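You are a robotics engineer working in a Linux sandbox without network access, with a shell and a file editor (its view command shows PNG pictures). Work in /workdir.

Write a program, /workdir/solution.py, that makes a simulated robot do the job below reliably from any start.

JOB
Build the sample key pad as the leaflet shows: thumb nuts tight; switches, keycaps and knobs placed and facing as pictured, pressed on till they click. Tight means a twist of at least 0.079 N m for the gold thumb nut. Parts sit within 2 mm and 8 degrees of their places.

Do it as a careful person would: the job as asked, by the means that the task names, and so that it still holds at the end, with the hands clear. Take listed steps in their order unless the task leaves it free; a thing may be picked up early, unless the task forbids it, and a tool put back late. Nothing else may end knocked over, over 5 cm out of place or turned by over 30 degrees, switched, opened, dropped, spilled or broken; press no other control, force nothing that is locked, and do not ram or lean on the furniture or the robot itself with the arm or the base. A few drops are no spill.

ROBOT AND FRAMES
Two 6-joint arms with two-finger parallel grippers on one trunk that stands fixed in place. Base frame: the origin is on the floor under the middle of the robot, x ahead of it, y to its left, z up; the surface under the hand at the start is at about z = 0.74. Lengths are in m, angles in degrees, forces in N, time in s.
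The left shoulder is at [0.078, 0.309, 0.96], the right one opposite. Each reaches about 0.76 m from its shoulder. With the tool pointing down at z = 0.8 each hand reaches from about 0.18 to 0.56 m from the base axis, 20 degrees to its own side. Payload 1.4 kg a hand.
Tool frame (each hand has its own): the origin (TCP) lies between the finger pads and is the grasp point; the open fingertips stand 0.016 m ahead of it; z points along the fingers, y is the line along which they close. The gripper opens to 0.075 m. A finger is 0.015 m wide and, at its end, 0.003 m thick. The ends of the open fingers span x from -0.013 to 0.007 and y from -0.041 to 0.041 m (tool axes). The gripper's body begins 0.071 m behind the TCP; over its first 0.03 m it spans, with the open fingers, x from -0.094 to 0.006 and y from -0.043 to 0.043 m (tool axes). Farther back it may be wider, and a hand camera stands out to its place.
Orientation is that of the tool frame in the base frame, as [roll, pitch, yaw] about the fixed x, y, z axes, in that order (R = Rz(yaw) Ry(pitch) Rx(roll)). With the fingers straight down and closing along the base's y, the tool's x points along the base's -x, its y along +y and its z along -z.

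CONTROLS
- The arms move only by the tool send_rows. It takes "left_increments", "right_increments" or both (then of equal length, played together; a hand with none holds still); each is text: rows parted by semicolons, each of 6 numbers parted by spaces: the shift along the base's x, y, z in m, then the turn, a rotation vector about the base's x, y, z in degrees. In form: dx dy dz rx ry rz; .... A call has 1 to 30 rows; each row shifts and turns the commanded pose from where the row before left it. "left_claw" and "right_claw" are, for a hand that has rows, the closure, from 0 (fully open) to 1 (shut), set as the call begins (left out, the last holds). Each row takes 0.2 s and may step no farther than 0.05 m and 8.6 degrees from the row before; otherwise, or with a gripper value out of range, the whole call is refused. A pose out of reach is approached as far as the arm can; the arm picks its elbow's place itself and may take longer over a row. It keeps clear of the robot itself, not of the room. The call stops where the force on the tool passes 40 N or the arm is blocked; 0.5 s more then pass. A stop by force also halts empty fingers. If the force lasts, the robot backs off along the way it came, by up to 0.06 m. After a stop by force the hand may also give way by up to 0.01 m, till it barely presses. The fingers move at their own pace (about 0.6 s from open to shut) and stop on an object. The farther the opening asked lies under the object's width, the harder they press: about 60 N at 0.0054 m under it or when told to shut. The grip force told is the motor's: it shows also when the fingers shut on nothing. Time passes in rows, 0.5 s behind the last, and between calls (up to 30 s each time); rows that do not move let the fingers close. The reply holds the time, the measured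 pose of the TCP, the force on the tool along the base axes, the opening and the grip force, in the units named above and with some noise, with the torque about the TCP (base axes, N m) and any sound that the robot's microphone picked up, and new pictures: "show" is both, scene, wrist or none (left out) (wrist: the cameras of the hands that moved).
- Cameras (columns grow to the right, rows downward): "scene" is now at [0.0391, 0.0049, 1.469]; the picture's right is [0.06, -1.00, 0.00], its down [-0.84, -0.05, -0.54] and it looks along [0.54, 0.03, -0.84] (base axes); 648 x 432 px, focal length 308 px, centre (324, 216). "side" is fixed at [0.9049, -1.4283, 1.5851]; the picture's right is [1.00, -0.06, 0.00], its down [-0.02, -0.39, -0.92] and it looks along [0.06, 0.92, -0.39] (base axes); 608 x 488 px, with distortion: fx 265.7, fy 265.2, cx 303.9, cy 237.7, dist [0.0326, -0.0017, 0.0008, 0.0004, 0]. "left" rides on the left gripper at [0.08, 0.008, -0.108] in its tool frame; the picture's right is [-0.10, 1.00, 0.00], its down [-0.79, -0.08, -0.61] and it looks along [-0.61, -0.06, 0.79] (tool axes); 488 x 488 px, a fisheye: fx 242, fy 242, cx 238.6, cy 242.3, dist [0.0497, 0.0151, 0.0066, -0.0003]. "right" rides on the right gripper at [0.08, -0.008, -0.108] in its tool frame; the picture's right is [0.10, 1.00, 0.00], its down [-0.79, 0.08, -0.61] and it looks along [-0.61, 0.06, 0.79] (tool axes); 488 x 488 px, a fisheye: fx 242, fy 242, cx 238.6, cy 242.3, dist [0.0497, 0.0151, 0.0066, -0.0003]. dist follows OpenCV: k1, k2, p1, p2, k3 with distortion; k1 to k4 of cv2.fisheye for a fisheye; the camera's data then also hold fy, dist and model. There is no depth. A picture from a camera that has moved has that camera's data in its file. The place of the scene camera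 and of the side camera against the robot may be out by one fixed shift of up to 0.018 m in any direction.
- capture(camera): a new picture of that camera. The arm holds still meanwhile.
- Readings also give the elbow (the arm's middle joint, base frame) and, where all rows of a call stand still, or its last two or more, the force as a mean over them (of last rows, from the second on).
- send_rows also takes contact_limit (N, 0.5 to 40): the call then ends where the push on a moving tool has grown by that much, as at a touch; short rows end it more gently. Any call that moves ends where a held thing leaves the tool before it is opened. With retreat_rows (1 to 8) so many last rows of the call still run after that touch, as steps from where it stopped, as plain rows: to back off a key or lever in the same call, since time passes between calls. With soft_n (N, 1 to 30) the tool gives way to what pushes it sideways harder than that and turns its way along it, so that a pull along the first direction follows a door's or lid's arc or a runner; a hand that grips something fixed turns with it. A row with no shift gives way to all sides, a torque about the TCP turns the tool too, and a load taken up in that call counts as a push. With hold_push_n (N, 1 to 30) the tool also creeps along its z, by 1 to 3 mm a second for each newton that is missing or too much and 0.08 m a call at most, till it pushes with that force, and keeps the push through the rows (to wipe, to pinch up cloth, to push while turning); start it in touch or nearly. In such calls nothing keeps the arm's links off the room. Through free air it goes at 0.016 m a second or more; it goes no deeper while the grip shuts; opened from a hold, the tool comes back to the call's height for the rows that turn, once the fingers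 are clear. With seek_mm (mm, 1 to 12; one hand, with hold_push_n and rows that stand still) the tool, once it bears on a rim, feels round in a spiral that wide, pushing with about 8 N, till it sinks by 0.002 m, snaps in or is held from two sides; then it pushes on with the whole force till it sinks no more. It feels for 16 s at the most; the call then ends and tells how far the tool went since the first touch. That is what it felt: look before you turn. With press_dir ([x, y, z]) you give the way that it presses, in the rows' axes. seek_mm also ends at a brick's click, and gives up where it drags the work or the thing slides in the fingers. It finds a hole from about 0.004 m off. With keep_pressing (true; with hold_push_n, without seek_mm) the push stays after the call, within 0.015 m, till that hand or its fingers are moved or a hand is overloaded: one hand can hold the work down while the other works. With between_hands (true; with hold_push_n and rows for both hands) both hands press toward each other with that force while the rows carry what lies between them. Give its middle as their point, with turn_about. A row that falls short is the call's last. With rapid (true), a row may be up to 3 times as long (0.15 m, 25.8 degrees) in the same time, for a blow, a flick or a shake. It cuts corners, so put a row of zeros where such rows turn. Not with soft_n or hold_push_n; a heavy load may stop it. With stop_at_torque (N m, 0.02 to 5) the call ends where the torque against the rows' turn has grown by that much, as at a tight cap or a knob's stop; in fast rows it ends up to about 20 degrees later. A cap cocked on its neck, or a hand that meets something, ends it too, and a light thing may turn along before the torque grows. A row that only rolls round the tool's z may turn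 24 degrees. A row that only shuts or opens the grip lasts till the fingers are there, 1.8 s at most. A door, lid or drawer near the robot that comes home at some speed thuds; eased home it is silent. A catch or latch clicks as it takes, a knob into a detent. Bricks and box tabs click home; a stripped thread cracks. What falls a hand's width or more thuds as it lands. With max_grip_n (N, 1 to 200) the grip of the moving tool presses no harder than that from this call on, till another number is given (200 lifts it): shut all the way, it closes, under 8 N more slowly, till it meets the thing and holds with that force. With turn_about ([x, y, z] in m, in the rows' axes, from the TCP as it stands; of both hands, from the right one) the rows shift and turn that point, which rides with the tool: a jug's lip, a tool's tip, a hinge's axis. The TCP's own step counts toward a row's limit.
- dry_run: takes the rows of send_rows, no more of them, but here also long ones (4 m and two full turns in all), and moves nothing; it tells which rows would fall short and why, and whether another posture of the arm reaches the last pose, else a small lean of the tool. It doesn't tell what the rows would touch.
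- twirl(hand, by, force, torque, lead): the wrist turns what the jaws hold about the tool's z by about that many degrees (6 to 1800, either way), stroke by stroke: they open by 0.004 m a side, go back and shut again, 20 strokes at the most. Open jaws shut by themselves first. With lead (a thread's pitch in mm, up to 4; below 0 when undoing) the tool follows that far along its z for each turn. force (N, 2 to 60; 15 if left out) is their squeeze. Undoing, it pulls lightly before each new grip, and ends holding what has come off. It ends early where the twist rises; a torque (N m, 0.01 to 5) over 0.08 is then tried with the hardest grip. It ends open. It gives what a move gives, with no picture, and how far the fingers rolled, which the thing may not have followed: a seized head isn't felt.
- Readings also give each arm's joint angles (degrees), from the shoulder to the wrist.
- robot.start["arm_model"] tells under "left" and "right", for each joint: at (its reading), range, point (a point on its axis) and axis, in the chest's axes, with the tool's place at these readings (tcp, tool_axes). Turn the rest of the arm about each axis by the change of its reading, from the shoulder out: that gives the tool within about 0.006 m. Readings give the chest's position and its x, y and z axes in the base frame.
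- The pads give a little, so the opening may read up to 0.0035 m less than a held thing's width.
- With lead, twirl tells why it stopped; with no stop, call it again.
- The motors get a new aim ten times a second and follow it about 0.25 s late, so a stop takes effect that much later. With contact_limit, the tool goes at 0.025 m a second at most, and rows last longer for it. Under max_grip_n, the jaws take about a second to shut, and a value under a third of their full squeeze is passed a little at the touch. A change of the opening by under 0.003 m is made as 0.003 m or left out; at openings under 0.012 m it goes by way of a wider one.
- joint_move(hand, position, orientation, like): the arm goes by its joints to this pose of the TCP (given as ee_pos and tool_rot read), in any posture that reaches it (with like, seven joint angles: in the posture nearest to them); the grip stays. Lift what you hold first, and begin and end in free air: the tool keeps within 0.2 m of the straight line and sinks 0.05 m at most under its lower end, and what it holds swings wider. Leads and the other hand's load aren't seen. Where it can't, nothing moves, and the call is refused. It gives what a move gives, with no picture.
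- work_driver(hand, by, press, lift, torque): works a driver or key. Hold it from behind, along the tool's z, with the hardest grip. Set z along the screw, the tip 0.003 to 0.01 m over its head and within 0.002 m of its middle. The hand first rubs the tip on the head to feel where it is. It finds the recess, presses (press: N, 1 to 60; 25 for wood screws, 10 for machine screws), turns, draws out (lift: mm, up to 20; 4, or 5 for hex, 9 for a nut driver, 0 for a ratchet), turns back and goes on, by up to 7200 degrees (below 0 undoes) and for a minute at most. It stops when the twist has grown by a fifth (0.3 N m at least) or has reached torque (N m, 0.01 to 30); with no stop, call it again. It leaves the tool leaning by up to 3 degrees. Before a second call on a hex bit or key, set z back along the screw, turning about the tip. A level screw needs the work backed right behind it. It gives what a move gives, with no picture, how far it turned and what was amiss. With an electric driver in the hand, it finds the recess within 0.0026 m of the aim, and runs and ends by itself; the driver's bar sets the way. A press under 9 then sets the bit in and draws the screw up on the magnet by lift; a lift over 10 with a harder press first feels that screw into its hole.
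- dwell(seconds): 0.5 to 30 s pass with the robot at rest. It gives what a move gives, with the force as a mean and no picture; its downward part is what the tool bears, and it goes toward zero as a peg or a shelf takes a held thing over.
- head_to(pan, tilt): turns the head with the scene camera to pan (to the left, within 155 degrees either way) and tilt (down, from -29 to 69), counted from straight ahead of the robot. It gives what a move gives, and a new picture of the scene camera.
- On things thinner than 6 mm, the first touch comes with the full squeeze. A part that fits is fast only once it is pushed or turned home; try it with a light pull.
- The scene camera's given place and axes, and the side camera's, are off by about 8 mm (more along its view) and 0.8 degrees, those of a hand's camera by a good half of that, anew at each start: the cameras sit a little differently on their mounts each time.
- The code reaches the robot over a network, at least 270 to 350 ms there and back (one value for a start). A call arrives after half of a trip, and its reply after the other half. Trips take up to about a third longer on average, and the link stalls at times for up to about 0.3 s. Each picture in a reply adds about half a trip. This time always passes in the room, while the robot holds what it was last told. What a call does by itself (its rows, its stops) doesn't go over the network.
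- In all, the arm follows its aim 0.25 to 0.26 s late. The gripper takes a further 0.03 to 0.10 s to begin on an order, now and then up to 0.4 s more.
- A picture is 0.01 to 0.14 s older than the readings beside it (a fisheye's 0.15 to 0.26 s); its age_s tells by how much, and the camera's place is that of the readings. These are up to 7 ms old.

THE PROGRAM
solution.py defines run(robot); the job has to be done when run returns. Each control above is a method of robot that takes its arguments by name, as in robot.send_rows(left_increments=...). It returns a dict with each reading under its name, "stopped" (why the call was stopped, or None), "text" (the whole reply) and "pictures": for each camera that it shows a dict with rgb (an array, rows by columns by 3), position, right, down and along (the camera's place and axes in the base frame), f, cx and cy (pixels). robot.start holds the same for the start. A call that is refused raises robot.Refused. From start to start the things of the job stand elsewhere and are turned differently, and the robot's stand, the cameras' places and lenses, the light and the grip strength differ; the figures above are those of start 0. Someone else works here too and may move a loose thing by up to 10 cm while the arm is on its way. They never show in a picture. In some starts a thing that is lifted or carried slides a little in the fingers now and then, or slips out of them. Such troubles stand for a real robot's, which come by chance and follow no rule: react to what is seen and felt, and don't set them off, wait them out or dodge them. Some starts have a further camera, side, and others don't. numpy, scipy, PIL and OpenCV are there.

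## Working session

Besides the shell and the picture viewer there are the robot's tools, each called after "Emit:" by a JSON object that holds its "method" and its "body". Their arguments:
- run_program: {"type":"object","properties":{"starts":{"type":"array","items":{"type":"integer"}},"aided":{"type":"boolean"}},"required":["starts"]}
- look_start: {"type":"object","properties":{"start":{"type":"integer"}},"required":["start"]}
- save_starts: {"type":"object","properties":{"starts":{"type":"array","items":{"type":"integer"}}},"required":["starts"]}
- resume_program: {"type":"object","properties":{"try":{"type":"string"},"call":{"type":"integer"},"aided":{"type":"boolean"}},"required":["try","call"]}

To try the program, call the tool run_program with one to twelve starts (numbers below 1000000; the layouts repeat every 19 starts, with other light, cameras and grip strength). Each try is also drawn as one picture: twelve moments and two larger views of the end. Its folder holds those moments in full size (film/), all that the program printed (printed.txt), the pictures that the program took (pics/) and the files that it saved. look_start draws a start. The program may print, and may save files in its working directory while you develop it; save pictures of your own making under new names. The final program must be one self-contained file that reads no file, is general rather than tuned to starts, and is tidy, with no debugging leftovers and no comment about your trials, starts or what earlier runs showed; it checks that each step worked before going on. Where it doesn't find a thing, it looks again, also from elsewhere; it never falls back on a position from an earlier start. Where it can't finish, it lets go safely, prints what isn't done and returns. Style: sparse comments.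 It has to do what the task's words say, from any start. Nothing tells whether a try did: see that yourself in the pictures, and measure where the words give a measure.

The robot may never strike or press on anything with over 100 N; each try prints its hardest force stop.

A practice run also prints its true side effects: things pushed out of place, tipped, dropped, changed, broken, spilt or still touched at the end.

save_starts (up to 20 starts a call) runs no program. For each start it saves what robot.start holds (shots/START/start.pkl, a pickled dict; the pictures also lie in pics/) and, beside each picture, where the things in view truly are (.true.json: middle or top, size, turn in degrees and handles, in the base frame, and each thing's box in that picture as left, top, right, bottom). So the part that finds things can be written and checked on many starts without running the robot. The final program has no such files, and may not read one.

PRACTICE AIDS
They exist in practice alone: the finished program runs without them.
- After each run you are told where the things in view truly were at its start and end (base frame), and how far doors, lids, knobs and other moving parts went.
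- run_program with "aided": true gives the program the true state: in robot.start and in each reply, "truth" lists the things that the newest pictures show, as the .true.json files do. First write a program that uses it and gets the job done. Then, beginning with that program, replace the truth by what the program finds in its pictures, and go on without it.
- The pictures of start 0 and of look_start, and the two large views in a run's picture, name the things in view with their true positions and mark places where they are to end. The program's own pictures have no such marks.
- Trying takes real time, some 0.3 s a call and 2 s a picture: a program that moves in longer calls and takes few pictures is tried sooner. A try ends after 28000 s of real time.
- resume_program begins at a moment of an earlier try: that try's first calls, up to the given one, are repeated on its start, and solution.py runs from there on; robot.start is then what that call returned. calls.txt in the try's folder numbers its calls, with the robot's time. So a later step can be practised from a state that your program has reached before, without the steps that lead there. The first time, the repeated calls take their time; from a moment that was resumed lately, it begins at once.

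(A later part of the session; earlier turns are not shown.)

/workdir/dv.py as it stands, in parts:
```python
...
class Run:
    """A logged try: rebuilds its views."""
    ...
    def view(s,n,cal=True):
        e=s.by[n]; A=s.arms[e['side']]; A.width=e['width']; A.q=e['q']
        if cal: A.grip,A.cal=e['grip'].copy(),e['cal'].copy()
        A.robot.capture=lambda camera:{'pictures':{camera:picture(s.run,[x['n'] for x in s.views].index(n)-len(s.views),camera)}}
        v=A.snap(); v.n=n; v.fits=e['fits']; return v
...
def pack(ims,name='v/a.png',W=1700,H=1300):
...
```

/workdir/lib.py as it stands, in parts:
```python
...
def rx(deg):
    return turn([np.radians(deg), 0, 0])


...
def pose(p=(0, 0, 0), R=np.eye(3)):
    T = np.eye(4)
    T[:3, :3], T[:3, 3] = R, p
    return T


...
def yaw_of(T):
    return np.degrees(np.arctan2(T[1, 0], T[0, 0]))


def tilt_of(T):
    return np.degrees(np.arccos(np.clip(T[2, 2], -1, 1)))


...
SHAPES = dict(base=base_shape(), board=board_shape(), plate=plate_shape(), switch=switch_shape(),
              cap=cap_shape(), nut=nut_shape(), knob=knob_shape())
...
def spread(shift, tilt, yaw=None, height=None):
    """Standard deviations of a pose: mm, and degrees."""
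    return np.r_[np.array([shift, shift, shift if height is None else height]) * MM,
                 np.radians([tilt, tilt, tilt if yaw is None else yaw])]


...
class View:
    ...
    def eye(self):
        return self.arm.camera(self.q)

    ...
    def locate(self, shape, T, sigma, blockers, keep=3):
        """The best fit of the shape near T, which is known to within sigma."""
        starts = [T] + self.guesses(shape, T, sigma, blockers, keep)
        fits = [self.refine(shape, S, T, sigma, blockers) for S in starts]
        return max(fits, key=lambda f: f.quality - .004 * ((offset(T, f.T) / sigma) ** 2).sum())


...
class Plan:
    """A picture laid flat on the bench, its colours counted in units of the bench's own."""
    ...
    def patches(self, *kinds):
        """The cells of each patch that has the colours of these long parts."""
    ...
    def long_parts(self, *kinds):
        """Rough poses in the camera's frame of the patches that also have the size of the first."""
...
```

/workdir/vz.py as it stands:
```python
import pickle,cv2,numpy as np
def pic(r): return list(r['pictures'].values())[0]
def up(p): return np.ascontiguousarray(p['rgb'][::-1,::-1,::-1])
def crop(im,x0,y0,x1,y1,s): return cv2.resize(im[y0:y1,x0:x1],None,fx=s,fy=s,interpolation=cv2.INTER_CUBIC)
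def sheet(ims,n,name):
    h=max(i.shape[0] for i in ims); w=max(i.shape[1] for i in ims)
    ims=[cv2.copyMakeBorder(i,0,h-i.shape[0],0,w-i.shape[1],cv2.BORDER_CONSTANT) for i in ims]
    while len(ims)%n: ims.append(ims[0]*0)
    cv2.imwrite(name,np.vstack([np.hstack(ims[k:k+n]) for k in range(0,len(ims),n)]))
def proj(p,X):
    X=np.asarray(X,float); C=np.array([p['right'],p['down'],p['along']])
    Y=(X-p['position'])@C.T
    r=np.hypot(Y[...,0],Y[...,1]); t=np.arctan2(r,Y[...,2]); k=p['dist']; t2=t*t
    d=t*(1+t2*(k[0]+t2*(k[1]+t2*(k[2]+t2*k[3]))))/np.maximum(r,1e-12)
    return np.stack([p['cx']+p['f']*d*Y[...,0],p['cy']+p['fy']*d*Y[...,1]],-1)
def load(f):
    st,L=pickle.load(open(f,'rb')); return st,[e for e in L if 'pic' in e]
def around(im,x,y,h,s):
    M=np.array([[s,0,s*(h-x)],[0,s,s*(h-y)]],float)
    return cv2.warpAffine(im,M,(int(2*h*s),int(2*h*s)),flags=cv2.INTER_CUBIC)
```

```bash
cd /workdir; cat src/i_job.py
```

```text
# ---------------------------------------------------------------- building the key pad

# In mm: the heights on the base at which a part sits home and at which it meets the rim of its place,
# how far off it is set on that rim to feel its height, and how near it has to be to go in.
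Mate = namedtuple('Mate', 'home rim aside play')
MATES = dict(board=Mate(RAILS, STUD_TOP, 0, .9), plate=Mate(RAILS + BOARD_THICK, STUD_TOP, 0, .9),
             nut=Mate(PLATE_TOP, STUD_TOP, 4.5, .9), switch=Mate(18.6, PLATE_TOP, 4, .9),
             cap=Mate(30, 33.3, 5, 1.2), knob=Mate(24.6, 36, 5.5, .8))
DOUBT = 3.6  # mm by which a picture may misjudge a height
BENT = np.radians(38)  # an elbow straighter than this is too vague for fitting parts
SWING, STROKES = 104, 11
TIGHT, WRIST_FRICTION = .079, .065  # N m


class Hole:
    """Where a hole may still be, as a cloud of guesses of its shift and turn, thinned out by each miss."""

    def __init__(self, play, lever):
        self.scale = np.array([1, 1, np.radians(lever)]) / play
        self.guesses = np.random.default_rng(0).standard_t(5, (500, 3)) * [.9, .8, .5 if lever > 20 else 0]
        self.guesses[0], self.weights = 0, np.ones(500)

    def near(self, offsets):
        return np.exp(-.5 * (((self.guesses - offsets[..., None, :]) * self.scale) ** 2).sum(-1))

    def likeliest(self):
        return self.guesses[np.argmax(self.near(self.guesses) @ self.weights)]

    def not_at(self, where):
        self.weights *= 1 - .85 * self.near(where)


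class Job(Handler):
    def __init__(self, robot):
        super().__init__(robot)
        self.home, self.misjudged = None, 0
        self.flaws, self.buttons, self.snapped = [], {}, 0
        self.steps = [('base', None, 0), ('board', None, 0), ('plate', None, 0)] + \
            [('nut', 'gold', x) for x in STUDS] + [('switch', c, x) for c, x in zip(SWITCHES, KEYS)] + \
            [('cap', c, x) for c, x in zip(CAPS, KEYS)] + [('knob', 'silver', x) for x in SHAFTS]

    @property
    def clicks(self):
        return sum(arm.clicks for arm in self.arms)

    @property
    def clicked(self):
        """Whether the part at hand has snapped home, and whatever popped off meanwhile has too."""
        return self.clicks > self.snapped

    def build(self):
        while self.steps:
            for attempt in range(8):
                try:
                    self.recover()
                    for arm in self.arms[len(self.ready):1 if self.home is None and attempt < 3 else 2]:
                        self.get_bearings(arm)
                    self.step(*self.steps[0])
                    break
                except Exception as trouble:
                    self.report(trouble)
            else:
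                return
            self.steps.pop(0)

    def report(self, trouble):
        print('Trouble:', trouble)

    def step(self, kind, colour, x):
        if kind == 'base':
            return self.place_base()
        if self.base.T is None or not close(self.home, self.base.T, 25, 15):
            self.place_base()
        seat = pose([x * MM, 0, MATES[kind].home * MM])
        spare = [t for t in self.long + self.small if (t.kind, t.colour) == (kind, colour) and t.seat is None]
        thing = min(spare, key=lambda t: 9 if t.T is None else apart(t.place, carry(self.base.T, seat[:3, 3])))
        arm, seat = self.fetch(thing, self.goal_finder(thing, seat))
        self.misjudged, self.snapped = 0, max(self.snapped, self.clicks)
        if thing.long:
            self.thread(arm, seat)
            askew = self.misfit(arm, thing, seat)
            if askew is not None:
                thing.rests(askew)
                raise Stuck('the %s does not sit right' % thing.name)
        elif kind == 'nut':
            self.screw_on(arm, seat)
        else:
            self.press_on(arm, seat)
        thing.seat, self.base.shape = seat, Shape().add(self.base.shape).add(thing.shape, seat)

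    def site(self):
        """The best place for the base within reach of both hands, and the things that lie in its way."""
        self.heights()
        room, things, best = room_map(self.tops > 0), self.lying_about(self.base), []
        for x, y, yaw in product(np.arange(.315, .37, .01), np.arange(-.05, .065, .01), range(-20, 21, 5)):
            T = pose([x, y, TABLE], rz(yaw - 90))
            outline = carry(T, self.base.outline)
            blockers = [t for t in things if apart(t.place, (x, y)) < .25
                        and (np.abs(carry(inv(T) @ t.T, t.outline)[:, :2]) < [.109, .041]).all(1).any()]
            cost = 700 * np.hypot(1.5 * (x - .32), y) + .8 * abs(yaw) + sum(100 if t.long else 30 for t in blockers)
            if outline[:, 0].min() > .282:
                best.append((cost + 2e4 * max(0, .012 - room[cells(outline)].min()), T, blockers))
        return min(best, key=lambda b: b[0])[1:]

    def place_base(self):
        if self.base.T is None:
            self.search(self.base)
        views = None
        for _ in range(14):
            site, blockers = self.site()
            self.reserved = footprint(carry(site, self.base.corners), .02)
            if blockers:
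                self.fetch(min(blockers, key=lambda t: not t.long))
            elif views is None:
                points = carry(site, [[-.045, 0, 0], [.045, 0, 0]])
                views = [v for p, swing in zip(points, (-40, 40)) for v in self.look(self.spotter(p), p, swing, 0, .21)]
                self.census(views, self.reserved)
            else:
                break
        else:
            raise Stuck('cannot clear a place for the base')

        def goal_for(arm, G):
            return next((T for T in (site, site @ pose(R=rz(180)))
                         if all(arm.reaches(lifted(T @ G, dz)) is not None for dz in (0, .03))), None)
        self.put(*self.fetch(self.base, goal_for))
        if apart(self.base.place, site[:3, 3]) > .015:
            raise Stuck('the base is not where it was put')
        self.home = self.base.T

    def goal_finder(self, thing, seat):
        """A function that gives the seat, turned if the part allows, to which an arm can bring it with a grip."""
        seats, known = [seat @ pose(R=rz(a)) for a in range(0, 360, max(thing.symmetry, 15))], {}

        def suits(arm, S):
            P = self.base.T @ S
            if thing.kind == 'nut':
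                bearing = arm.bearing(P[:3, 3])
                if abs(wrap(yaw_of(P) + 180 - bearing - SWING)) > 7.6:
                    return False
                poses = [pose(P[:3, 3], facing(bearing + a)) for a in np.linspace(-SWING, SWING, 9)]
            elif thing.long or abs(S[0, 1]) < .1:
                poses = [P]
            else:
                return False
            key = arm, tuple(P.round(2).ravel())
            if key not in known:
                postures = (arm.reaches(T, 4) for T in poses + [lifted(P, .03)])
                known[key] = all(q is not None and q[2] > BENT for q in postures) and \
                    (not thing.long or self.beside(arm, P, 4))
            return known[key]

        def goal_for(arm, G):
            if G[2, 2] > -(.8 if thing.long else .99):
                return None
            return next((S for S in seats if suits(arm, S @ G)), None)
        return goal_for

    def beside(self, arm, P, margin):
        """Tool poses within reach, raised and to either side of P, from which a long part does not hide the base."""
        poses = [pose(self.base.T[:3, :3] @ [0, y, .026]) @ P for y in (-.045, .045)]
        return [T for T in poses if arm.reaches(T, margin) is not None]

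    def see_pad(self, view, blockers, prior=None):
        """A fit of the base with all that is on it, or None."""
        T, sigma = (upright(self.base.T), spread(3, .3, 1.5, 1.5)) if prior is None else (prior, spread(1, .2, .7, .05))
        sigma[3] /= 6  # so narrow a thing shows little of its roll
        fit = view.locate(self.base.shape, inv(view.eye) @ T, sigma, view.hand + blockers)
        return fit if fit.quality > .38 else None

    def sight(self, arm, seat, rim=None):
        """Where the seat is, from a picture that also shows the part in the hand.

        A part that rests on a rim of known height (mm) tells by how much the pictures misjudge heights.
        """
        kind = arm.held.kind
        for _ in range(4):
            view = arm.snap()
            blockers = self.see_held(view)
            fit = self.see_pad(view, blockers)
            if fit:
                last, self.base.T = self.base.T, view.eye @ fit.T
                if close(last, self.base.T, 4, 2):
                    break
        else:
            self.search(self.base, self.base.place)
            raise Stuck('the base has been moved')
        seen = self.landing(arm, self.base.T @ seat)[1]
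        if rim is not None and abs(rim - seen) < DOUBT:
            self.misjudged = seen - rim
        if self.misjudged:
            ray = carry(self.base.T, seat[:3, 3]) - view.eye[:3, 3]
            felt = pose(ray / ray[2] * self.misjudged * MM) @ self.base.T
            fit = self.see_pad(view, blockers, felt) or Fit(inv(view.eye) @ felt)
        layer = dict(nut=self.base, knob=self.board).get(kind, self.plate)
        T = fit.T
        if self.plate.seat is not None:
            at = np.eye(4) if layer is self.base else layer.seat
            others = [s for t in self.long + self.small if t is not layer and t.seat is not None
                      for s in moved(t.shape.solids, T @ t.seat)]
            fit = view.refine(SHAPES[layer.kind], T @ at, T @ at, spread(.5, .02, .3, .02), view.hand + blockers + others)
            T = fit.T @ inv(at) if fit.quality > .4 else T
        target = view.eye @ T @ seat
        return lifted(target, (self.landing(arm, target)[1] - seen + self.misjudged) * MM)

    def run_up(self, arm, T):
        """Tool poses that bring the part down to T rolling, so that the sideways joints come to rest alike each time."""
        roll = turn(rz(arm.bearing(T[:3, 3]))[:, 0] * np.radians(2))
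        return pose(T[:3, 3] + .005 * UP, roll @ T[:3, :3]) @ inv(arm.hold), T @ inv(arm.hold)

    def peck(self, arm, target, shift, rim, depth=11):
        """Come down on the target, shifted (mm, mm, degrees). Returns how far off it the part stops, and how high."""
        T = target @ pose([shift[0] * MM, shift[1] * MM, rim * MM], rz(shift[2]))
        P, now = T @ inv(arm.hold), arm.tool()
        arm.go(lifted(now, max(0, P[2, 3] + .006 - now[2, 3])), *self.run_up(arm, lifted(T, .004)),
               lifted(P, -depth * MM), step=.0035)
        if arm.dropped() and not self.clicked:
            raise Stuck('the %s slipped out' % arm.held.name)
        return self.landing(arm, target)

    def landing(self, arm, target):
        d = offset(target, arm.tool() @ arm.hold)
        return np.r_[d[:2] / MM, np.degrees(d[5])], d[2] / MM

    def thread(self, arm, seat):
        """Lower the board or the plate over both studs."""
        mate = MATES[arm.held.kind]
        rim, hole, bias = mate.rim - mate.home, Hole(mate.play, STUDS[1]), np.zeros(3)
        for attempt in range(16):
            if attempt % 8 == 0:
                P = self.base.T @ seat @ inv(arm.hold)
                sides = self.beside(arm, P, 1) or [lifted(P, .026)]
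                side = min(sides, key=lambda T: T[:3, 0] @ T[:3, 3]) @ arm.hold
                arm.go(lifted(arm.tool(), .015 * bool(attempt)), step=.008)
                self.travel(arm, lifted(side, .005) @ inv(arm.hold))
                arm.go(*self.run_up(arm, side), step=.0035)
                target = self.sight(arm, seat)
                arm.go(target @ pose([0, 0, (rim + 12) * MM]) @ inv(arm.hold), step=.01)
            aim = hole.likeliest()
            landed, height = self.peck(arm, target, aim + bias, rim, 7)
            if height < rim - 2.5:
                arm.go(lifted(arm.tool(), -(min(height, 9) + 8) * MM), step=.004)
                self.see_held(arm.snap())
                if np.abs(carry(inv(target) @ arm.tool() @ arm.hold, np.outer(STUDS, [MM, 0, 0]))[:, 2]).max() < .005:
                    return self.let_go(arm)
            hole.not_at(landed)
            bias += .5 * (aim - landed).clip(-2, 2)
        raise Stuck('the %s does not go over the studs' % arm.held.name)

    def entries(self, arm, seat):
        """Feel for the seat with a small part. Yields the seat's pose each time that the part has sunk in or clicked."""
        kind = arm.held.kind
        mate, axes = MATES[kind], inv(seat)[:3, :3]
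        rim, hole, bias = mate.rim - mate.home, Hole(mate.play, 0), np.zeros(3)
        shy = axes[:, 0] * (kind == 'cap')  # away from the cap before it
        self.travel(arm, self.base.T @ seat @ pose([0, 0, (rim + 14) * MM]) @ inv(arm.hold))
        target, level = self.sight(arm, seat), False
        for attempt in range(20):
            aim = hole.likeliest() + .3 * shy if level else axes[:, 1] * mate.aside + 1.8 * shy
            landed, height = self.peck(arm, target, aim + bias, rim)
            if not self.clicked and height > rim - (2 if level else DOUBT):
                bias[:2] = (bias + (.5 if level else .3) * (aim - landed).clip(-2, 2))[:2].clip(-3, 3)
                if kind != 'nut' and np.hypot(*landed[:2]) < 1.5 and height < rim + .5:
                    arm.press(target[:3, 3], 11)
                target = self.sight(arm, seat, None if level else rim)
                landed, height = self.landing(arm, target)
            if self.clicked or height < rim - 1.5:
                yield target
            elif height > rim + 2:
                bias += .6 * shy
            if level:
                hole.not_at(landed * [1, 1, 0])
            level = attempt % 8 < 7 and height < rim + 1.8 and (level or np.hypot(*landed[:2]) > 2.5)
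        raise Stuck('the %s does not go in' % arm.held.name)

    def bear_down(self, arm, point, forces):
        for force in forces:
            if not self.clicked:
                arm.press(point, force)
                if arm.stopped:
                    break

    def press_on(self, arm, seat):
        """Press the part in with the grip and, if the fingertips meet the plate before it clicks, from above."""
        thing, mate, x = arm.held, MATES[arm.held.kind], seat[0, 3]
        for target in self.entries(arm, seat):
            self.bear_down(arm, target[:3, 3], (11, 18, 24))
            if self.clicked:
                break
            arm.press(target[:3, 3], 5)
            landed, height = self.landing(arm, self.sight(arm, seat))
            if height < mate.rim - mate.home - 1.5 and np.hypot(*landed[:2]) < 2:
                break
        R, top = arm.tool()[:3, :3], carry(arm.tool() @ arm.hold, thing.corners[:, 2].max() * UP)
        self.buttons[x] = arm, inv(self.base.T) @ pose(top - R @ TIP, R)
        self.let_go(arm)
        for key in [x] + sorted(self.buttons, key=lambda key: abs(key - x)) + [x]:
            if not self.clicked:
                self.push(*self.buttons[key])
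        if not self.clicked:
            if self.misfit(arm, thing, seat) is not None:
                self.search(thing, top * [1, 1, 0] + TABLE * UP)
                raise Stuck('the %s has come off' % thing.name)
            self.flaws.append('the %s has not clicked' % thing.name)
        self.snapped = self.clicks

    def push(self, arm, button):
        """Press on the top of a fitted part with shut fingers."""
        P = self.base.T @ button
        self.travel(arm, lifted(P, .014), 0)
        arm.jaws(0)
        arm.go(lifted(P, -.007), step=.0035)
        self.bear_down(arm, carry(P, TIP), (18, 24, 29, 33))
        arm.relax()
        arm.go(lifted(P, .018), step=.008)

    def caught(self, arm, seat):
        """Whether the nut has taken the thread: under a light pull it stays down, or brings the pad up with it."""
        low = arm.tool()
        arm.go(lifted(low, .007), step=.004)
        if (arm.tool() - low)[2, 3] < .0035:
            return True
        arm.go(lifted(low, .016), step=.004)
        view, x = arm.snap(), seat[0, 3]
        raised = pose([-x, 0, 0], turn([0, -(arm.tool() - low)[2, 3] / (2 * x), 0])) @ pose([x, 0, 0])
        left, taken = (view.locate(self.base.shape, inv(view.eye) @ self.base.T @ T, spread(2, 1), view.hand).quality
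                       for T in (np.eye(4), raised))
        return taken > max(left, .3)

    def screw_on(self, arm, seat):
        nut = arm.held
        for _ in self.entries(arm, seat):
            start = arm.tool()
            axis = (start @ arm.hold)[:3, 3]
            lead = wrap(yaw_of(start) + 180 - arm.bearing(axis))
            first, last = min(0, SWING - lead), -SWING - lead
            arm.spin(start, axis, 0, last, 3, 8)
            if self.caught(arm, seat):
                break
            self.travel(arm, lifted(start, .015))
        arm.send([arm.solve(pose(axis, rz(last)) @ pose(-axis) @ start, arm.q)] * 2)
        start = start @ pose([(inv(start) @ [*axis, 1])[0] + .001, 0, 0])  # the nut in the middle of the pads
        arm.held = None
        for stroke in range(1, 3 * STROKES):
            arm.spin(start, axis, last, first, 0, 20, 2, claw=nut.opening + .002, rapid=True)
            turned = self.tighten(arm, start, axis, first) if stroke >= STROKES else first
            if turned is None:
                break
            arm.spin(start, axis, turned, last, 0, 16, 5, claw=0, max_grip_n=8, rapid=True)
            if arm.stopped or arm.width < .009:
                arm.jaws(nut.opening + .012)
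                arm.go(pose(axis, rz(last)) @ pose(-axis) @ start, step=.004)
        else:
            self.flaws.append('a nut is not tight')
        arm.held = nut
        self.let_go(arm)

    def tighten(self, arm, start, axis, angle):
        """Turn the nut a little at a time with a hard grip. Returns None once it is tight, else the angle reached."""
        arm.jaws(0)
        twists = [0]
        for _ in range(10):
            arm.spin(start, axis, angle, angle - 4, 0, 2)
            angle -= 4
            twists.append(abs(arm.command[5] - arm.q[5]) * STIFFNESS[5] - WRIST_FRICTION)
            if np.mean(twists[-2:]) > 2.5 * TIGHT:
                return None
        return None if np.mean(sorted(twists)[-2:]) > 2 * TIGHT else angle

    def misfit(self, arm, thing, seat):
        """None if the thing is seen to sit on its seat, else its likeliest pose."""
        whole = Shape().add(self.base.shape).add(thing.shape, seat)
        for attempt in range(3):
            view = next(iter(self.look(arm, self.base.place, 70 * (-1) ** attempt, 0, .2)), None) if attempt else None
            view = view or arm.snap()
            T = inv(view.eye) @ upright(self.base.T)
            T = view.locate(whole, T, spread(2, .3, 1, 1.5), view.hand).T @ seat
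            sigma = spread(2, 2) if thing.long else spread(1, 2, 3, 1)
            fit = view.locate(thing.shape, T, sigma, view.hand + moved(self.base.shape.solids, T @ inv(seat)))
            score = fit.quality if thing.long else thing.judge(view, Fit(fit.T, count=fit.count, quality=fit.quality)) + .15
            if score > .5 and close(T, fit.T, 3.5, 2.5 if thing.long else 7):
                return None
        return view.eye @ fit.T

    def finish(self):
        """Leave nothing in the hands, and the hands clear."""
        for tidy in (self.recover, lambda: [self.park(arm) for arm in self.arms]):
            try:
                tidy()
            except Exception as trouble:
                self.report(trouble)
```

```bash
cd /workdir; cat dv.py; ls runs/054_start160/pics | head -5; ls runs/054_start160/pics | wc -l; sed -n 120,145p runs/054_start160/calls.txt | cut -c1-150; tail -40 runs/054_start160/printed.txt | cut -c1-200 | head -5
```

```text
from lib import *
from vz import sheet,load,pickle,around,up
np.set_printoptions(precision=2,suppress=True,linewidth=170)
def draw(v,sh,T,bl=(),s=4,pad=12,more=(),box=None):
    i=v.visible(sh,T,list(bl)); uv=v.project(carry(T,sh.points[i]))
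    if not len(uv): uv=v.project(carry(T,sh.points))
    lo=np.floor(uv.min(0)-pad); hi=uv.max(0)+pad
    if box is not None: lo,hi=np.array(box[:2],float),np.array(box[2:],float)
    M=np.array([[s,0,-s*lo[0]],[0,s,-s*lo[1]]],float)
    im=cv2.warpAffine((255*(v.rgb[:,:,::-1]*v.gain/255).clip(0,1)**.8).astype(np.uint8),M,tuple(((hi-lo)*s).astype(int)),flags=cv2.INTER_CUBIC)
    for pts,col in [(uv,(0,255,255))]+[(v.project(carry(T2,s2.points[v.visible(s2,T2,list(b2))])),(255,0,255)) for s2,T2,b2 in more]:
        for u in ((pts-lo)*s).round().astype(int): cv2.rectangle(im,tuple(u),tuple(u+(s>3)),col,-1)
    return np.ascontiguousarray(im[::-1,::-1])
class Fake:
    def __init__(s,st): s.start=st
def mkview(arm,e):
    arm.read(e['r']); arm.robot.capture=lambda camera:{'pictures':{camera:e['pic']}}
    return arm.snap()
import json,os
def picture(run,k,side):
    fs=sorted({int(f.split('_')[0]) for f in os.listdir(f'runs/{run}/pics')}); fs=[f for f in fs if f>0]; n=fs[k]
    p=json.load(open(f'runs/{run}/pics/{n:03d}_{side}.json')); p['rgb']=cv2.imread(f'runs/{run}/pics/{n:03d}_{side}.png')[:,:,::-1].copy(); return p
class Run:
    """A logged try: rebuilds its views."""
    def __init__(s,run):
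        s.run=run; s.start,s.log,s.views=pickle.load(open(f'runs/{run}/log.pkl','rb'))
        if 'arm_model' not in s.start or len(s.start['pictures'])<3:
            import glob
            for f in sorted(glob.glob('runs/*_'+run.split('_')[1]+'/log.pkl'))[::-1]:
                st=pickle.load(open(f,'rb'))[0]
                if 'arm_model' in st and len(st['pictures'])>=3: s.start=st; break
        s.arms={k:Arm(Fake(s.start),k) for k in ('left','right')}; s.by={e['n']:e for e in s.views}
    def view(s,n,cal=True):
        e=s.by[n]; A=s.arms[e['side']]; A.width=e['width']; A.q=e['q']
        if cal: A.grip,A.cal=e['grip'].copy(),e['cal'].copy()
        A.robot.capture=lambda camera:{'pictures':{camera:picture(s.run,[x['n'] for x in s.views].index(n)-len(s.views),camera)}}
        v=A.snap(); v.n=n; v.fits=e['fits']; return v
    def show(s,n,scale=3,box=None,names=None,pad=25):
        v=s.view(n); F=[f for f in v.fits if names is None or f[0] in names]
        if not F: return draw(v,SHAPES['nut'],pose([0,0,9]),s=scale if box else 1,box=box or (0,0,488,400))
        if box is None:
            uv=np.vstack([v.project(carry(f[2],SHAPES[f[0]].points)) for f in F]); box=np.r_[uv.min(0)-pad,uv.max(0)+pad].clip(0,488)
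        im=draw(v,SHAPES[F[0][0]],F[0][2],v.hand,s=scale,box=box,more=[(SHAPES[f[0]],f[2],v.hand) for f in F[1:]])
        cv2.putText(im,f"{n} "+' '.join('%s %.2f'%(f[0],f[3]) for f in F),(3,14),0,.45,(255,255,255),1); return im
if 'pad' not in SHAPES: SHAPES['pad']=Shape().add(SHAPES['base']).add(SHAPES['board'], pose([0, 0, RAILS * MM])).add(SHAPES['plate'], pose([0, 0, (RAILS + BOARD_THICK) * MM]))
def pack(ims,name='v/a.png',W=1700,H=1300):
    out=np.zeros((H,W,3),np.uint8); x=y=h=0; w=0
    for im in ims:
        im=im[:H,:W]
        if x+im.shape[1]>W: x=0;y+=h;h=0
        if y+im.shape[0]>H: break
        out[y:y+im.shape[0],x:x+im.shape[1]]=im; x+=im.shape[1]; h=max(h,im.shape[0]); w=max(w,x)
    cv2.imwrite(name,out[:y+h,:w])
000_left.json
000_left.png
000_right.json
000_right.png
000_scene.json
732
120 249.7 s capture
121 254.3 s send_rows
122 254.7 s capture
123 255.3 s capture
124 258.6 s send_rows
125 258.9 s capture
126 259.5 s capture
127 271.9 s send_rows
128 276.1 s send_rows
129 276.5 s capture
130 277.2 s capture
131 277.9 s capture
132 278.5 s capture
133 282.5 s send_rows
134 282.9 s capture
135 283.4 s capture
136 288.7 s send_rows
137 289.1 s capture
138 289.6 s capture
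139 297.5 s send_rows
140 298.7 s send_rows
141 299.0 s capture
142 299.6 s capture
143 304.0 s send_rows
144 304.4 s capture
145 304.9 s capture
calls 815 pictures 362 sim 1653.1 MB 180 cpu 136 real 2167
```

```bash
cd /workdir; cat src/c_view.py src/f_plan.py
```

```text
# ---------------------------------------------------------------- pictures

GAMMA = 1.5


def spread(shift, tilt, yaw=None, height=None):
    """Standard deviations of a pose: mm, and degrees."""
    return np.r_[np.array([shift, shift, shift if height is None else height]) * MM,
                 np.radians([tilt, tilt, tilt if yaw is None else yaw])]


class Fit:
    def __init__(self, T, info=np.zeros((6, 6)), quality=0., count=0):
        self.T, self.info, self.quality, self.count = T, info, quality, count


@lru_cache(2)
def softened(view):
    """The picture for finding edges in: its light evened out and its faint colours strengthened."""
    rgb = view.rgb * np.float32(view.gain / 130)
    rgb += 1.2 * cv2.GaussianBlur(rgb - rgb.mean(2, keepdims=True), (0, 0), .6)
    return cv2.GaussianBlur(rgb.clip(0) ** GAMMA, (0, 0), .6)


@lru_cache(2)
def slopes(view, blur):
    g = cv2.GaussianBlur(view.rgb * np.float32(view.gain), (0, 0), blur) * (blur / 8)
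    return cv2.Sobel(g, cv2.CV_32F, 1, 0), cv2.Sobel(g, cv2.CV_32F, 0, 1)


@lru_cache(2)
def smoothed(view):
    return cv2.GaussianBlur(np.float32(view.rgb), (0, 0), .6) + 4


def haze(rgb):
    """The variance of the blur (square pixels), by how much more blur flattens the strongest edges."""
    fine, coarse = (np.hypot(*np.gradient(cv2.GaussianBlur(rgb.mean(2, np.float32), (0, 0), blur)))[100:420, 100:390]
                    for blur in (.85, 2.1))
    strong = coarse > np.percentile(coarse, 98.5)
    gain = max(np.percentile(fine[strong] / coarse[strong], 80), 1.2) ** 2
    return (2.1 ** 2 - .85 ** 2 * gain) / (gain - 1)


class View:
    """A picture of a hand camera. Poses here are in the camera's frame."""

    def __init__(self, picture):
        rgb = np.ascontiguousarray(picture['rgb'])
        sharpen = np.clip(1.3 * (haze(rgb) - .5), 0, 1.3)
        self.rgb = cv2.addWeighted(rgb, 1 + sharpen, cv2.GaussianBlur(rgb, (0, 0), 1), -sharpen, 0)
        self.f = np.array([picture['f'], picture.get('fy', picture['f'])])
        self.centre = np.array([picture['cx'], picture['cy']])
        self.dist = np.asarray(picture.get('dist', np.zeros(4)))
        axes = np.array([picture[k] for k in ('right', 'down', 'along')]).T
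        self.told = pose(picture['position'], Rotation.from_matrix(axes).as_matrix())
        self.size = np.array(self.rgb.shape[1::-1])
        self.gain = 130 / max(np.median(self.rgb[20:200, 120:370, 1]), 30)

    @property
    def eye(self):
        return self.arm.camera(self.q)

    def stretch(self, t):
        k, t2 = self.dist, t * t
        return t * (1 + t2 * (k[0] + t2 * (k[1] + t2 * (k[2] + t2 * k[3]))))

    def project(self, X):
        r = np.maximum(np.hypot(X[..., 0], X[..., 1]), 1e-12)
        return self.centre + self.f * X[..., :2] * (self.stretch(np.arctan2(r, X[..., 2])) / r)[..., None]

    def rays(self, uv):
        p = (np.asarray(uv, float) - self.centre) / self.f
        angles = np.linspace(0, 1.4, 500)
        t = np.interp(np.linalg.norm(p, axis=-1), self.stretch(angles), angles)[..., None]
        return np.concatenate([unit(p) * np.sin(t), np.cos(t)], -1)

    def inside(self, uv, margin=4):
        return ((uv > margin) & (uv < self.size - 1 - margin)).all(-1) & \
            (np.linalg.norm((uv - self.centre) / self.f, axis=-1) < 1.12)

    def sample(self, image, uv, how=cv2.INTER_LINEAR):
        uv = uv.astype(np.float32)
        return cv2.remap(image, uv[..., 0], uv[..., 1], how, borderMode=cv2.BORDER_REPLICATE)

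    def visible(self, shape, T, blockers):
        eye = unit(inv(T)[:3, 3] - shape.points)
        a, b = (eye * shape.face1).sum(1), (eye * shape.face2).sum(1)
        i = np.flatnonzero(np.where(shape.smooth, a * b < 0, np.maximum(a, b) > .08))
        i = i[self.inside(self.project(carry(T, shape.points[i])))]
        i = i[~hidden(blockers, carry(T, shape.points[i]), .7 * MM)]
        return i[~hidden(moved(shape.solids, T), carry(T, shape.points[i]), -.1 * MM)]

    def outline(self, shape, T, i):
        """Pixels, edge normals and the pixels' derivatives by the pose."""
        P = shape.points[i]
        moves = [shape.along[i]] + [np.broadcast_to(e, P.shape) for e in np.eye(3)] + \
            [np.cross(e, P) for e in np.eye(3)]
        uv = self.project(carry(T, P))
        d = (self.project(carry(T, P + 1e-5 * np.array(moves))) - uv) / 1e-5
        return uv, unit(d[0])[:, ::-1] * [-1, 1], d[1:].transpose(1, 2, 0)

    def nearest_edges(self, uv, normal, reach):
        steps = np.arange(-reach - 1, reach + 1.01, .5)
        line = uv[:, None] + steps[:, None] * normal[:, None]
        side = (normal[:, ::-1] * [-1, 1])[:, None]
        profile = sum(self.sample(softened(self), line + k * side, cv2.INTER_CUBIC) for k in (-1, 0, 1)) / 3
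        slope = np.linalg.norm(profile[:, 2:] - profile[:, :-2], axis=2)
        strength = slope[:, 1:-1] * 130 / GAMMA / (profile[:, 2:-2].max(2).clip(0) + .1) ** (1 - 1 / GAMMA)
        peak = (slope[:, 1:-1] >= slope[:, :-2]) & (slope[:, 1:-1] > slope[:, 2:])
        score = peak * np.minimum(strength, 25) * np.exp(-.5 * (steps[2:-2] / (.6 * reach)) ** 2)
        row, j = np.arange(len(uv)), score.argmax(1)
        a, b, c = (slope[row, j + k] for k in range(3))
        weight = peak[row, j] * np.clip((strength[row, j] - 3) / 10, 0, 1)
        return steps[j + 2] + (.25 * (a - c) / np.minimum(a - 2 * b + c, -1e-9)).clip(-.3, .3), weight

    def refine(self, shape, T, prior, sigma, blockers, reaches=(3, 2, 1.5, 1.5)):
        stiff = np.diag(1 / sigma ** 2)
        for k, reach in enumerate(reaches):
            if k % 2 == 0:
                i = self.visible(shape, T, blockers)
            if len(i) < 12:
                return Fit(T)
            uv, normal, J = self.outline(shape, T, i)
            J = np.einsum('na,nak->nk', normal, J)
            gap, sure = self.nearest_edges(uv, normal, reach)
            d, off = np.zeros(6), offset(prior, T)
            for _ in range(4):
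                w = sure / (1 + ((gap - J @ d) / (.3 * reach)) ** 2) ** 2 / .4 ** 2
                info = (J.T * w) @ J
                d = np.linalg.solve(info + stiff, (J.T * w) @ gap - stiff @ off)
            T = nudge(T, d)
        hits = sure * np.exp(-.5 * ((gap - J @ d) / .5) ** 2)
        return Fit(T, info, float(hits.mean()), len(i))

    def guesses(self, shape, T, sigma, blockers, keep):
        """The poses about T whose edges best fall on the picture's."""
        i = self.visible(shape, T, blockers)
        if len(i) < 12:
            return []
        rng = np.random.default_rng(0)
        uv, normal, J = self.outline(shape, T, rng.permutation(i)[:120])
        normal = normal.astype(np.float32)
        J = (J * sigma).astype(np.float32)
        swing = np.sqrt((J ** 2).sum(1).mean(0))
        best = np.zeros((1, 6))
        for blur, jitter in ((2., np.ones(6) * 1.2), (2., 2.5 / swing), (1., 1.2 / swing), (1., .7 / swing)):
            jitter = np.minimum(jitter, 1.2 if len(best) == 1 else .6)
            count = 1200 if len(best) == 1 else 20
            d = np.vstack([best, np.repeat(best, count, 0) + rng.normal(size=(len(best) * count, 6)) * jitter])
            at = uv + (J.reshape(-1, 6) @ d.T.astype(np.float32)).T.reshape(len(d), -1, 2)
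            gx, gy = (self.sample(g, at, cv2.INTER_NEAREST) for g in slopes(self, blur))
            across = gx * normal[:, :1] + gy * normal[:, 1:]
            score = np.sqrt(np.einsum('abc,abc->ab', across, across)).clip(0, 12).mean(1)
            best = d[np.argsort(-score + .03 * (d ** 2).sum(1))[:30]]
        apart = []
        for d in best:
            if all(np.linalg.norm((d - e) * swing) > 1.5 for e in apart):
                apart.append(d)
        return [nudge(T, d * sigma) for d in apart[:keep]]

    def locate(self, shape, T, sigma, blockers, keep=3):
        """The best fit of the shape near T, which is known to within sigma."""
        starts = [T] + self.guesses(shape, T, sigma, blockers, keep)
        fits = [self.refine(shape, S, T, sigma, blockers) for S in starts]
        return max(fits, key=lambda f: f.quality - .004 * ((offset(T, f.T) / sigma) ** 2).sum())


# ---------------------------------------------------------------- the bench from above

CELL = 2 * MM
BENCH = np.array([[.16, -.56], [.78, .58]])
GRID = np.stack(np.meshgrid(*(np.arange(a, b, CELL) for a, b in BENCH.T), indexing='ij'), -1)
LEAFLET = .65  # beyond this, what is white may be the upright leaflet
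LENGTHS = dict(base=(190, 50, 9), board=(186, 44, 2), plate=(188, 46, 4))
# Against the bench: log brightness, log red over green, log blue over green.
TINTS = dict(red=(-1., .97, -.01), brown=(-.8, .44, -.19), blue=(-.6, -.27, .51), yellow=(-.16, .3, -.87),
             white=(0, .12, .04), green=(-.28, -.57, -.36), orange=(-.5, .63, -.5), grey=(-.26, .08, .1),
             gold=(-.3, .25, -.48), silver=(-.05, .08, .09))
NEUTRAL = np.float32([.12, .06])


def disc(radius):
    n = 2 * int(round(radius / CELL)) + 1
    return cv2.getStructuringElement(cv2.MORPH_ELLIPSE, (n, n))


def cells(points):
    """The grid indices under points."""
    i = ((points[..., :2] - BENCH[0]) / CELL).round().astype(int).clip(0, np.array(GRID.shape[:2]) - 1)
    return i[..., 0], i[..., 1]


def grid_hull(points):
    return cv2.convexHull(np.c_[cells(points)[::-1]].astype(np.int32))


def footprint(points, margin):
    mask = cv2.fillConvexPoly(np.zeros(GRID.shape[:2], np.uint8), grid_hull(points), 1)
    return cv2.dilate(mask, disc(margin)) > 0


def tint(colour):
    r, g, b = np.moveaxis(np.log(np.maximum(colour, 1e-3)), -1, 0)
    return np.stack([g, r - g, b - g], -1)


def unlike(tints, colour):
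    """The squared distance from a colour, in spreads. Glare pales a colour but keeps its hue."""
    mean = np.float32(TINTS[colour])
    d, strength = tints - mean, np.linalg.norm(mean[1:] - NEUTRAL)
    a, b = (mean[1:] - NEUTRAL) / strength
    return (d[..., 0] / .35) ** 2 + ((a * d[..., 1] + b * d[..., 2]) / (.2 * strength + .03)) ** 2 + \
        ((b * d[..., 1] - a * d[..., 2]) / (.09 * strength + .03)) ** 2


def is_bare(tints):
    return (np.abs(tints[..., 0]) < .6) & (np.hypot(tints[..., 1], tints[..., 2]) < .06)


def covered(view, solids, margin=4):
    """The pixels that these solids cover."""
    mask = np.zeros(view.rgb.shape[:2], np.uint8)
    for _, _, V in solids:
        V = V[::1 + len(V) // 20]
        a, b = np.triu_indices(len(V), 1)
        P = (V[a] + np.linspace(0, 1, 9)[:, None, None] * (V[b] - V[a])).reshape(-1, 3)
        P = P[unit(P)[:, 2] > .3]
        if len(P):
            cv2.fillConvexPoly(mask, cv2.convexHull(view.project(P).round().astype(np.int32)), 1)
    return cv2.dilate(mask, np.ones((2 * margin + 1,) * 2, np.uint8))


class Plan:
    """A picture laid flat on the bench, its colours counted in units of the bench's own."""

    def __init__(self, view, height=5 * MM, masked=()):
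        self.view, self.eye, self.level = view, view.eye, TABLE + height
        self.mask = covered(view, view.hand) | covered(view, masked, 2)
        uv, self.seen = self.pixels(self.level)
        rgb = view.sample(smoothed(view), uv)
        self.bench = np.median(rgb[self.seen], 0) if self.seen.any() else np.float32([130] * 3)
        self.colour = rgb / self.bench
        self.tints = tint(self.colour)

    def pixels(self, level):
        X = carry(inv(self.eye), np.dstack([GRID, np.full(GRID.shape[:2], level)])).astype(np.float32)
        uv = self.view.project(X)
        steep = np.linalg.norm(X, axis=2) < 2.1 * (self.eye[2, 3] - level)
        return uv, steep & self.view.inside(uv) & (self.view.sample(self.mask, uv, cv2.INTER_NEAREST) == 0)

    def patches(self, *kinds):
        """The cells of each patch that has the colours of these long parts."""
        r, g, b = self.colour.transpose(2, 0, 1)
        masks = dict(base=(r > 1.6 * g) & (r > 2.2 * b) & (r > .6), board=(b > 1.2 * g) & (b > 1.22 * r),
                     plate=(g < .62) & (r < 1.5 * b) & (b < 1.5 * r) & (b > .9 * g))
        mask = np.any([masks[kind] for kind in kinds], 0) & self.seen
        mask = cv2.morphologyEx(mask.astype(np.uint8), cv2.MORPH_CLOSE, disc(8 * MM))
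        mask = cv2.morphologyEx(mask, cv2.MORPH_OPEN, disc(12 * MM))
        count, labels = cv2.connectedComponents(mask | cv2.dilate(mask, disc(16 * MM)) & ~self.seen)
        return [GRID[(labels == k) & (mask > 0)].astype(np.float32) for k in range(1, count)]

    def long_parts(self, *kinds):
        """Rough poses in the camera's frame of the patches that also have the size of the first."""
        length, width, top = np.array(LENGTHS[kinds[0]]) * MM
        for patch in self.patches(*kinds):
            centre, size, angle = cv2.minAreaRect(patch)
            scale = length / (max(size) + CELL)
            if .8 < scale < 1.2 and .7 < min(size) * scale / width < 1.4:
                middle = self.eye[:3, 3] + scale * (np.r_[centre, self.level] - self.eye[:3, 3])
                for half in (0, 180):
                    yield inv(self.eye) @ pose(middle - top * UP, rz(angle + half + 90 * (size[1] > size[0])))

    def blobs(self, colour, anywhere):
        """The strength and the place of each small spot of this colour; unless anywhere, only near bare bench."""
        mask = ((unlike(self.tints, colour) < 8) & self.seen).astype(np.float32)
        score = cv2.GaussianBlur(mask, (0, 0), 2.5) - cv2.GaussianBlur(mask, (0, 0), 8)
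        peaks = (score > .3) & (score == cv2.dilate(score, np.ones((13, 13), np.uint8))) & (GRID[..., 0] < LEAFLET + .06)
        if not anywhere:
            peaks &= cv2.blur((is_bare(self.tints) & self.seen).astype(np.float32), (35, 35)) > .1
        return [(s, np.r_[p, TABLE]) for s, p in zip(score[peaks], GRID[peaks])]

    def carve(self, tops, parts):
        """Lower the map of heights wherever the picture shows, through the air, the bench or what is low on it."""
        t = tint(smoothed(self.view) / self.bench)
        bare, low = (cv2.erode(cv2.medianBlur(mask.astype(np.uint8), 5), np.ones((3, 3), np.uint8)) for mask in (
            is_bare(t), is_bare(t) | (unlike(t, 'white') < 16) | covered(self.view, parts, 2)))
        for height in (0, .006, .012, .018, .032, .055):
            uv, seen = self.pixels(TABLE + height)
            free = self.view.sample(bare, uv, cv2.INTER_NEAREST) > 0
            if height > .015:
                ahead = (GRID[..., 0] - self.eye[0, 3]) * height / (self.eye[2, 3] - TABLE - height)
                free |= (self.view.sample(low, uv, cv2.INTER_NEAREST) > 0) & (GRID[..., 0] + ahead < LEAFLET)
            tops[free & seen] = np.minimum(tops[free & seen], height)


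@lru_cache(4)
def bench_colour(view):
    return Plan(view).bench
```

```bash
cd /workdir; export OMP_NUM_THREADS=1 OPENBLAS_NUM_THREADS=1; python3 - <<'E'
import cv2,numpy as np,os
fs=sorted(f for f in os.listdir('runs/054_start160/pics') if f.endswith('.png'))
print(fs[:4], len(fs))
from dv import *
R=Run('054_start160')
ns=[e['n'] for e in R.views]
sel=[n for n in ns if 129<=n<=360]
print(sel)
ims=[]
for n in [129,132,135,138,142]+sel[-12::2]:
    if n in R.by:
        v=R.view(n); im=np.ascontiguousarray(v.rgb[::-1,::-1,::-1]); cv2.putText(im,f'{n} {v.arm.side if hasattr(v.arm,"side") else ""}',(5,20),0,.6,(0,0,255),2); ims.append(cv2.resize(im,(400,400)))
pack(ims,'v/a.png',1600,1200)
E
```

```text
['000_left.png', '000_right.png', '000_scene.png', '000_side.png'] 366
[129, 130, 131, 132, 134, 135, 137, 138, 141, 142, 144, 145, 147, 148, 150, 151, 153, 154, 156, 157, 159, 160, 162, 163, 166, 167, 169, 170, 172, 173, 175, 176, 178, 179, 181, 182, 185, 186, 188, 189, 191, 192, 194, 195, 198, 199, 201, 202, 204, 205, 207, 208, 210, 211, 214, 215, 217, 218, 220, 221, 223, 224, 226, 227, 229, 230, 232, 233, 235, 236, 238, 239, 242, 243, 245, 246, 248, 249, 251, 252, 254, 255, 257, 258, 260, 261, 264, 265, 267, 268, 270, 271, 273, 274, 276, 277, 279, 280, 283, 284, 286, 287, 289, 290, 292, 293, 294, 296, 297, 299, 300, 302, 303, 305, 306, 308, 309, 312, 313, 315, 316, 318, 319, 321, 322, 324, 325, 327, 328, 330, 331, 333, 334, 336, 337, 340, 341, 343, 344, 346, 347, 349, 350, 352, 353, 355, 356, 358, 359]
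```

View /workdir/v/a.png

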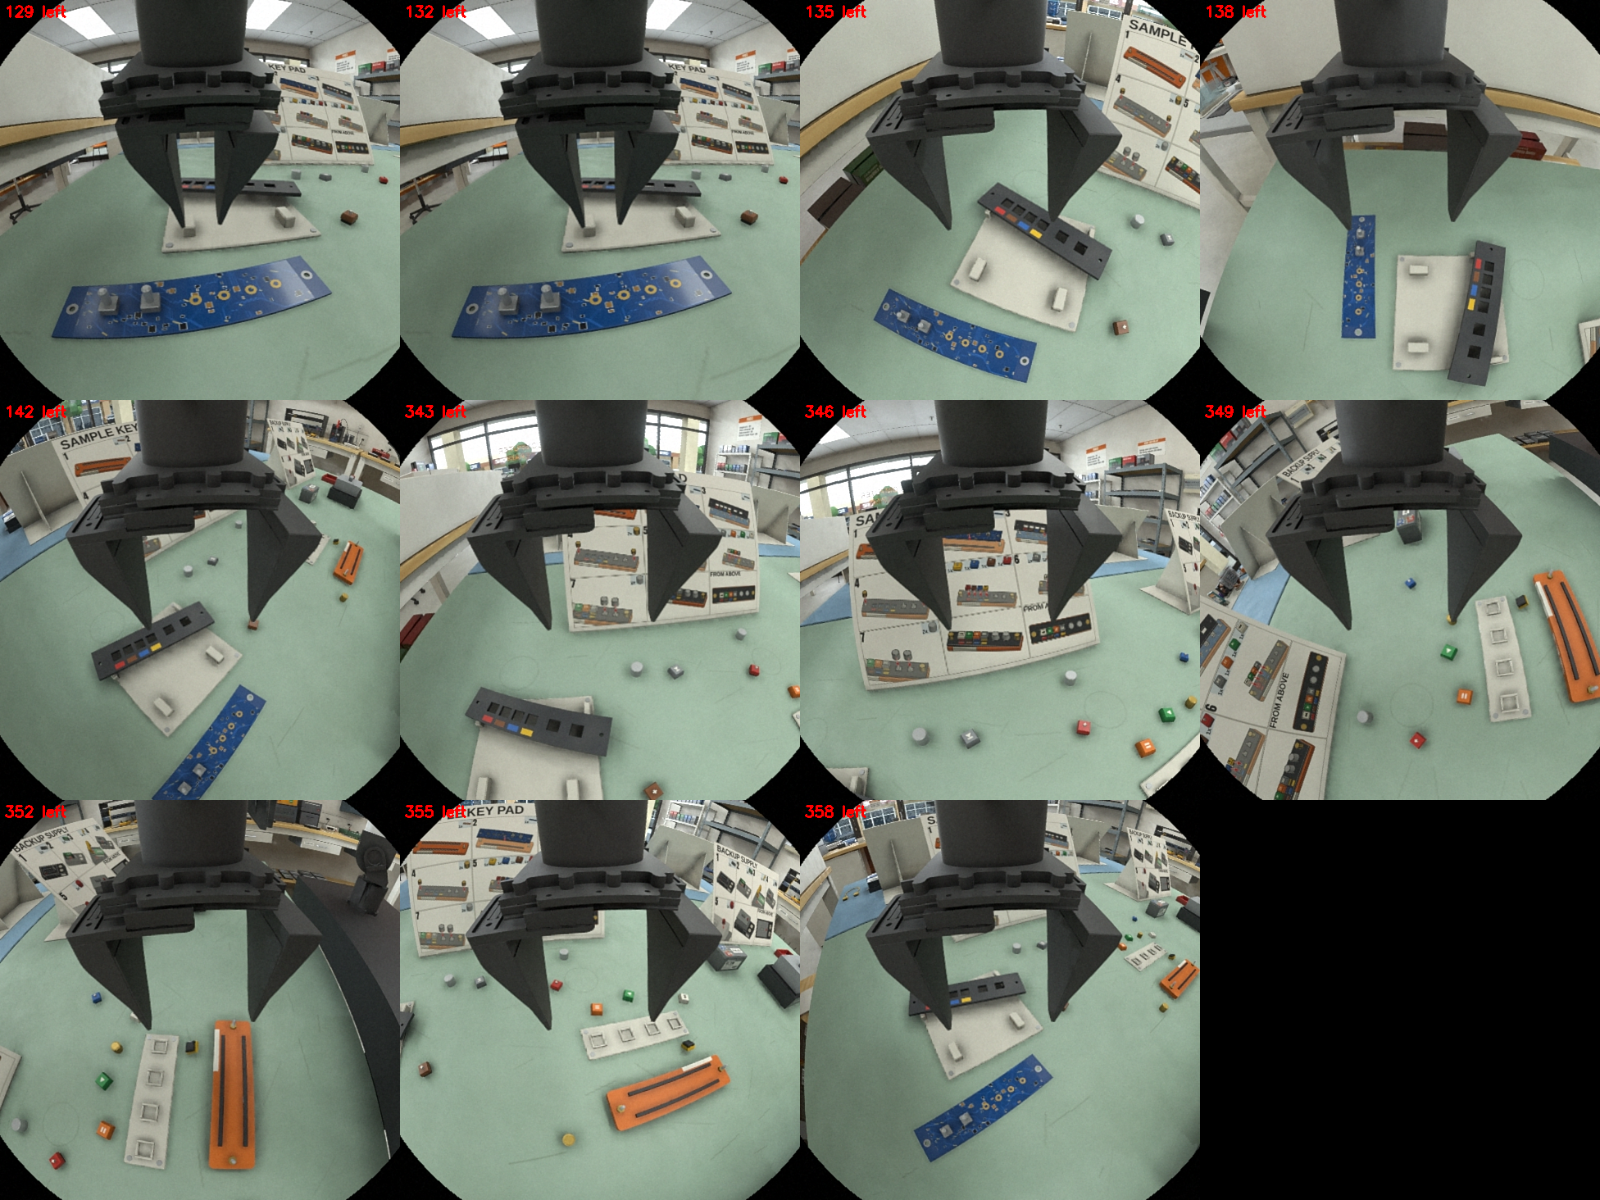

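```bash
cd /workdir; export OMP_NUM_THREADS=1 OPENBLAS_NUM_THREADS=1; python3 - <<'E'
from dv import *
R=Run('054_start160')
for n in [132,135,138,142,145,358,359]:
    v=R.view(n); v.hand=v.hand
    P=Plan(v)
    out=[]
    for patch in P.patches('board'):
        c,s,a=cv2.minAreaRect(patch); out.append((np.round(c,3),np.round(np.array(s)*1000),len(patch)))
    print(n,out)
    for T in P.long_parts('board'):
        for roll in (0,-15,15):
            f=v.locate(SHAPES['board'],T@pose(R=rx(roll)),spread(4,5,3,4),v.hand)
            W=v.eye@f.T
            print('   ',roll,round(f.quality,2),f.count,W[:3,3].round(3),round(yaw_of(W)),round(tilt_of(W)))
E
```

```text
132 [(array([0.33, 0.5 ]), array([ 44., 153.]), 1615)]
    0 0.47 603 [0.35 0.5  0.72] 97 14
    -15 0.49 603 [0.35 0.5  0.72] 97 16
    15 0.39 608 [0.34 0.51 0.72] 94 10
    0 0.49 607 [0.34 0.51 0.73] -83 15
    -15 0.38 611 [0.34 0.51 0.72] -84 6
    15 0.53 610 [0.35 0.51 0.72] -83 24
135 [(array([0.34, 0.5 ]), array([ 44., 156.]), 1666)]
    0 0.51 613 [0.33 0.52 0.72] 97 13
    -15 0.43 610 [0.33 0.52 0.71] 97 5
    15 0.5 615 [0.33 0.52 0.72] 100 18
    0 0.51 635 [0.33 0.51 0.71] -83 9
    -15 0.46 597 [0.33 0.51 0.71] -84 15
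    15 0.49 607 [0.33 0.51 0.7 ] -83 6
138 [(array([0.33, 0.5 ]), array([ 44., 154.]), 1663)]
    0 0.28 615 [0.32 0.52 0.71] 101 11
    -15 0.42 634 [0.33 0.52 0.71] 98 7
    15 0.46 608 [0.33 0.52 0.69] 96 7
    0 0.51 635 [0.33 0.52 0.7 ] -83 1
    -15 0.5 636 [0.33 0.52 0.69] -82 8
    15 0.47 638 [0.33 0.52 0.69] -82 2
142 [(array([0.33, 0.5 ]), array([ 44., 155.]), 1650)]
    0 0.5 572 [0.33 0.5  0.7 ] 97 10
    -15 0.49 570 [0.33 0.5  0.69] 97 10
    15 0.45 570 [0.33 0.51 0.7 ] 99 16
    0 0.51 580 [0.33 0.5  0.7 ] -83 1
    -15 0.47 568 [0.33 0.5  0.7 ] -83 11
    15 0.48 597 [0.33 0.5  0.7 ] -83 5
145 [(array([0., 0.]), array([0., 0.]), 0), (array([0.34, 0.5 ]), array([ 44., 158.]), 1661)]
    0 0.48 602 [0.33 0.53 0.72] 97 9
    -15 0.41 524 [0.34 0.53 0.71] 96 6
    15 0.51 512 [0.34 0.52 0.73] 97 6
    0 0.49 624 [0.33 0.52 0.7 ] -83 8
    -15 0.48 633 [0.33 0.53 0.7 ] -83 8
    15 0.44 524 [0.34 0.52 0.7 ] -86 13
358 [(array([0.33, 0.5 ]), array([ 44., 154.]), 1650)]
    0 0.47 595 [0.34 0.5  0.69] 97 3
    -15 0.48 578 [0.35 0.5  0.69] 98 17
    15 0.47 607 [0.34 0.5  0.7 ] 98 12
    0 0.47 607 [0.34 0.51 0.7 ] -83 4
    -15 0.27 613 [0.34 0.51 0.7 ] -82 4
    15 0.5 594 [0.34 0.51 0.7 ] -83 13
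359 [(array([0.33, 0.5 ]), array([ 44., 154.]), 1650)]
    0 0.46 603 [0.34 0.5  0.7 ] 97 3
    -15 0.45 606 [0.34 0.5  0.7 ] 98 20
    15 0.24 616 [0.34 0.5  0.69] 97 7
    0 0.45 613 [0.34 0.5  0.7 ] -83 5
    -15 0.32 613 [0.34 0.51 0.7 ] -82 1
    15 0.49 604 [0.34 0.51 0.69] -84 18
```

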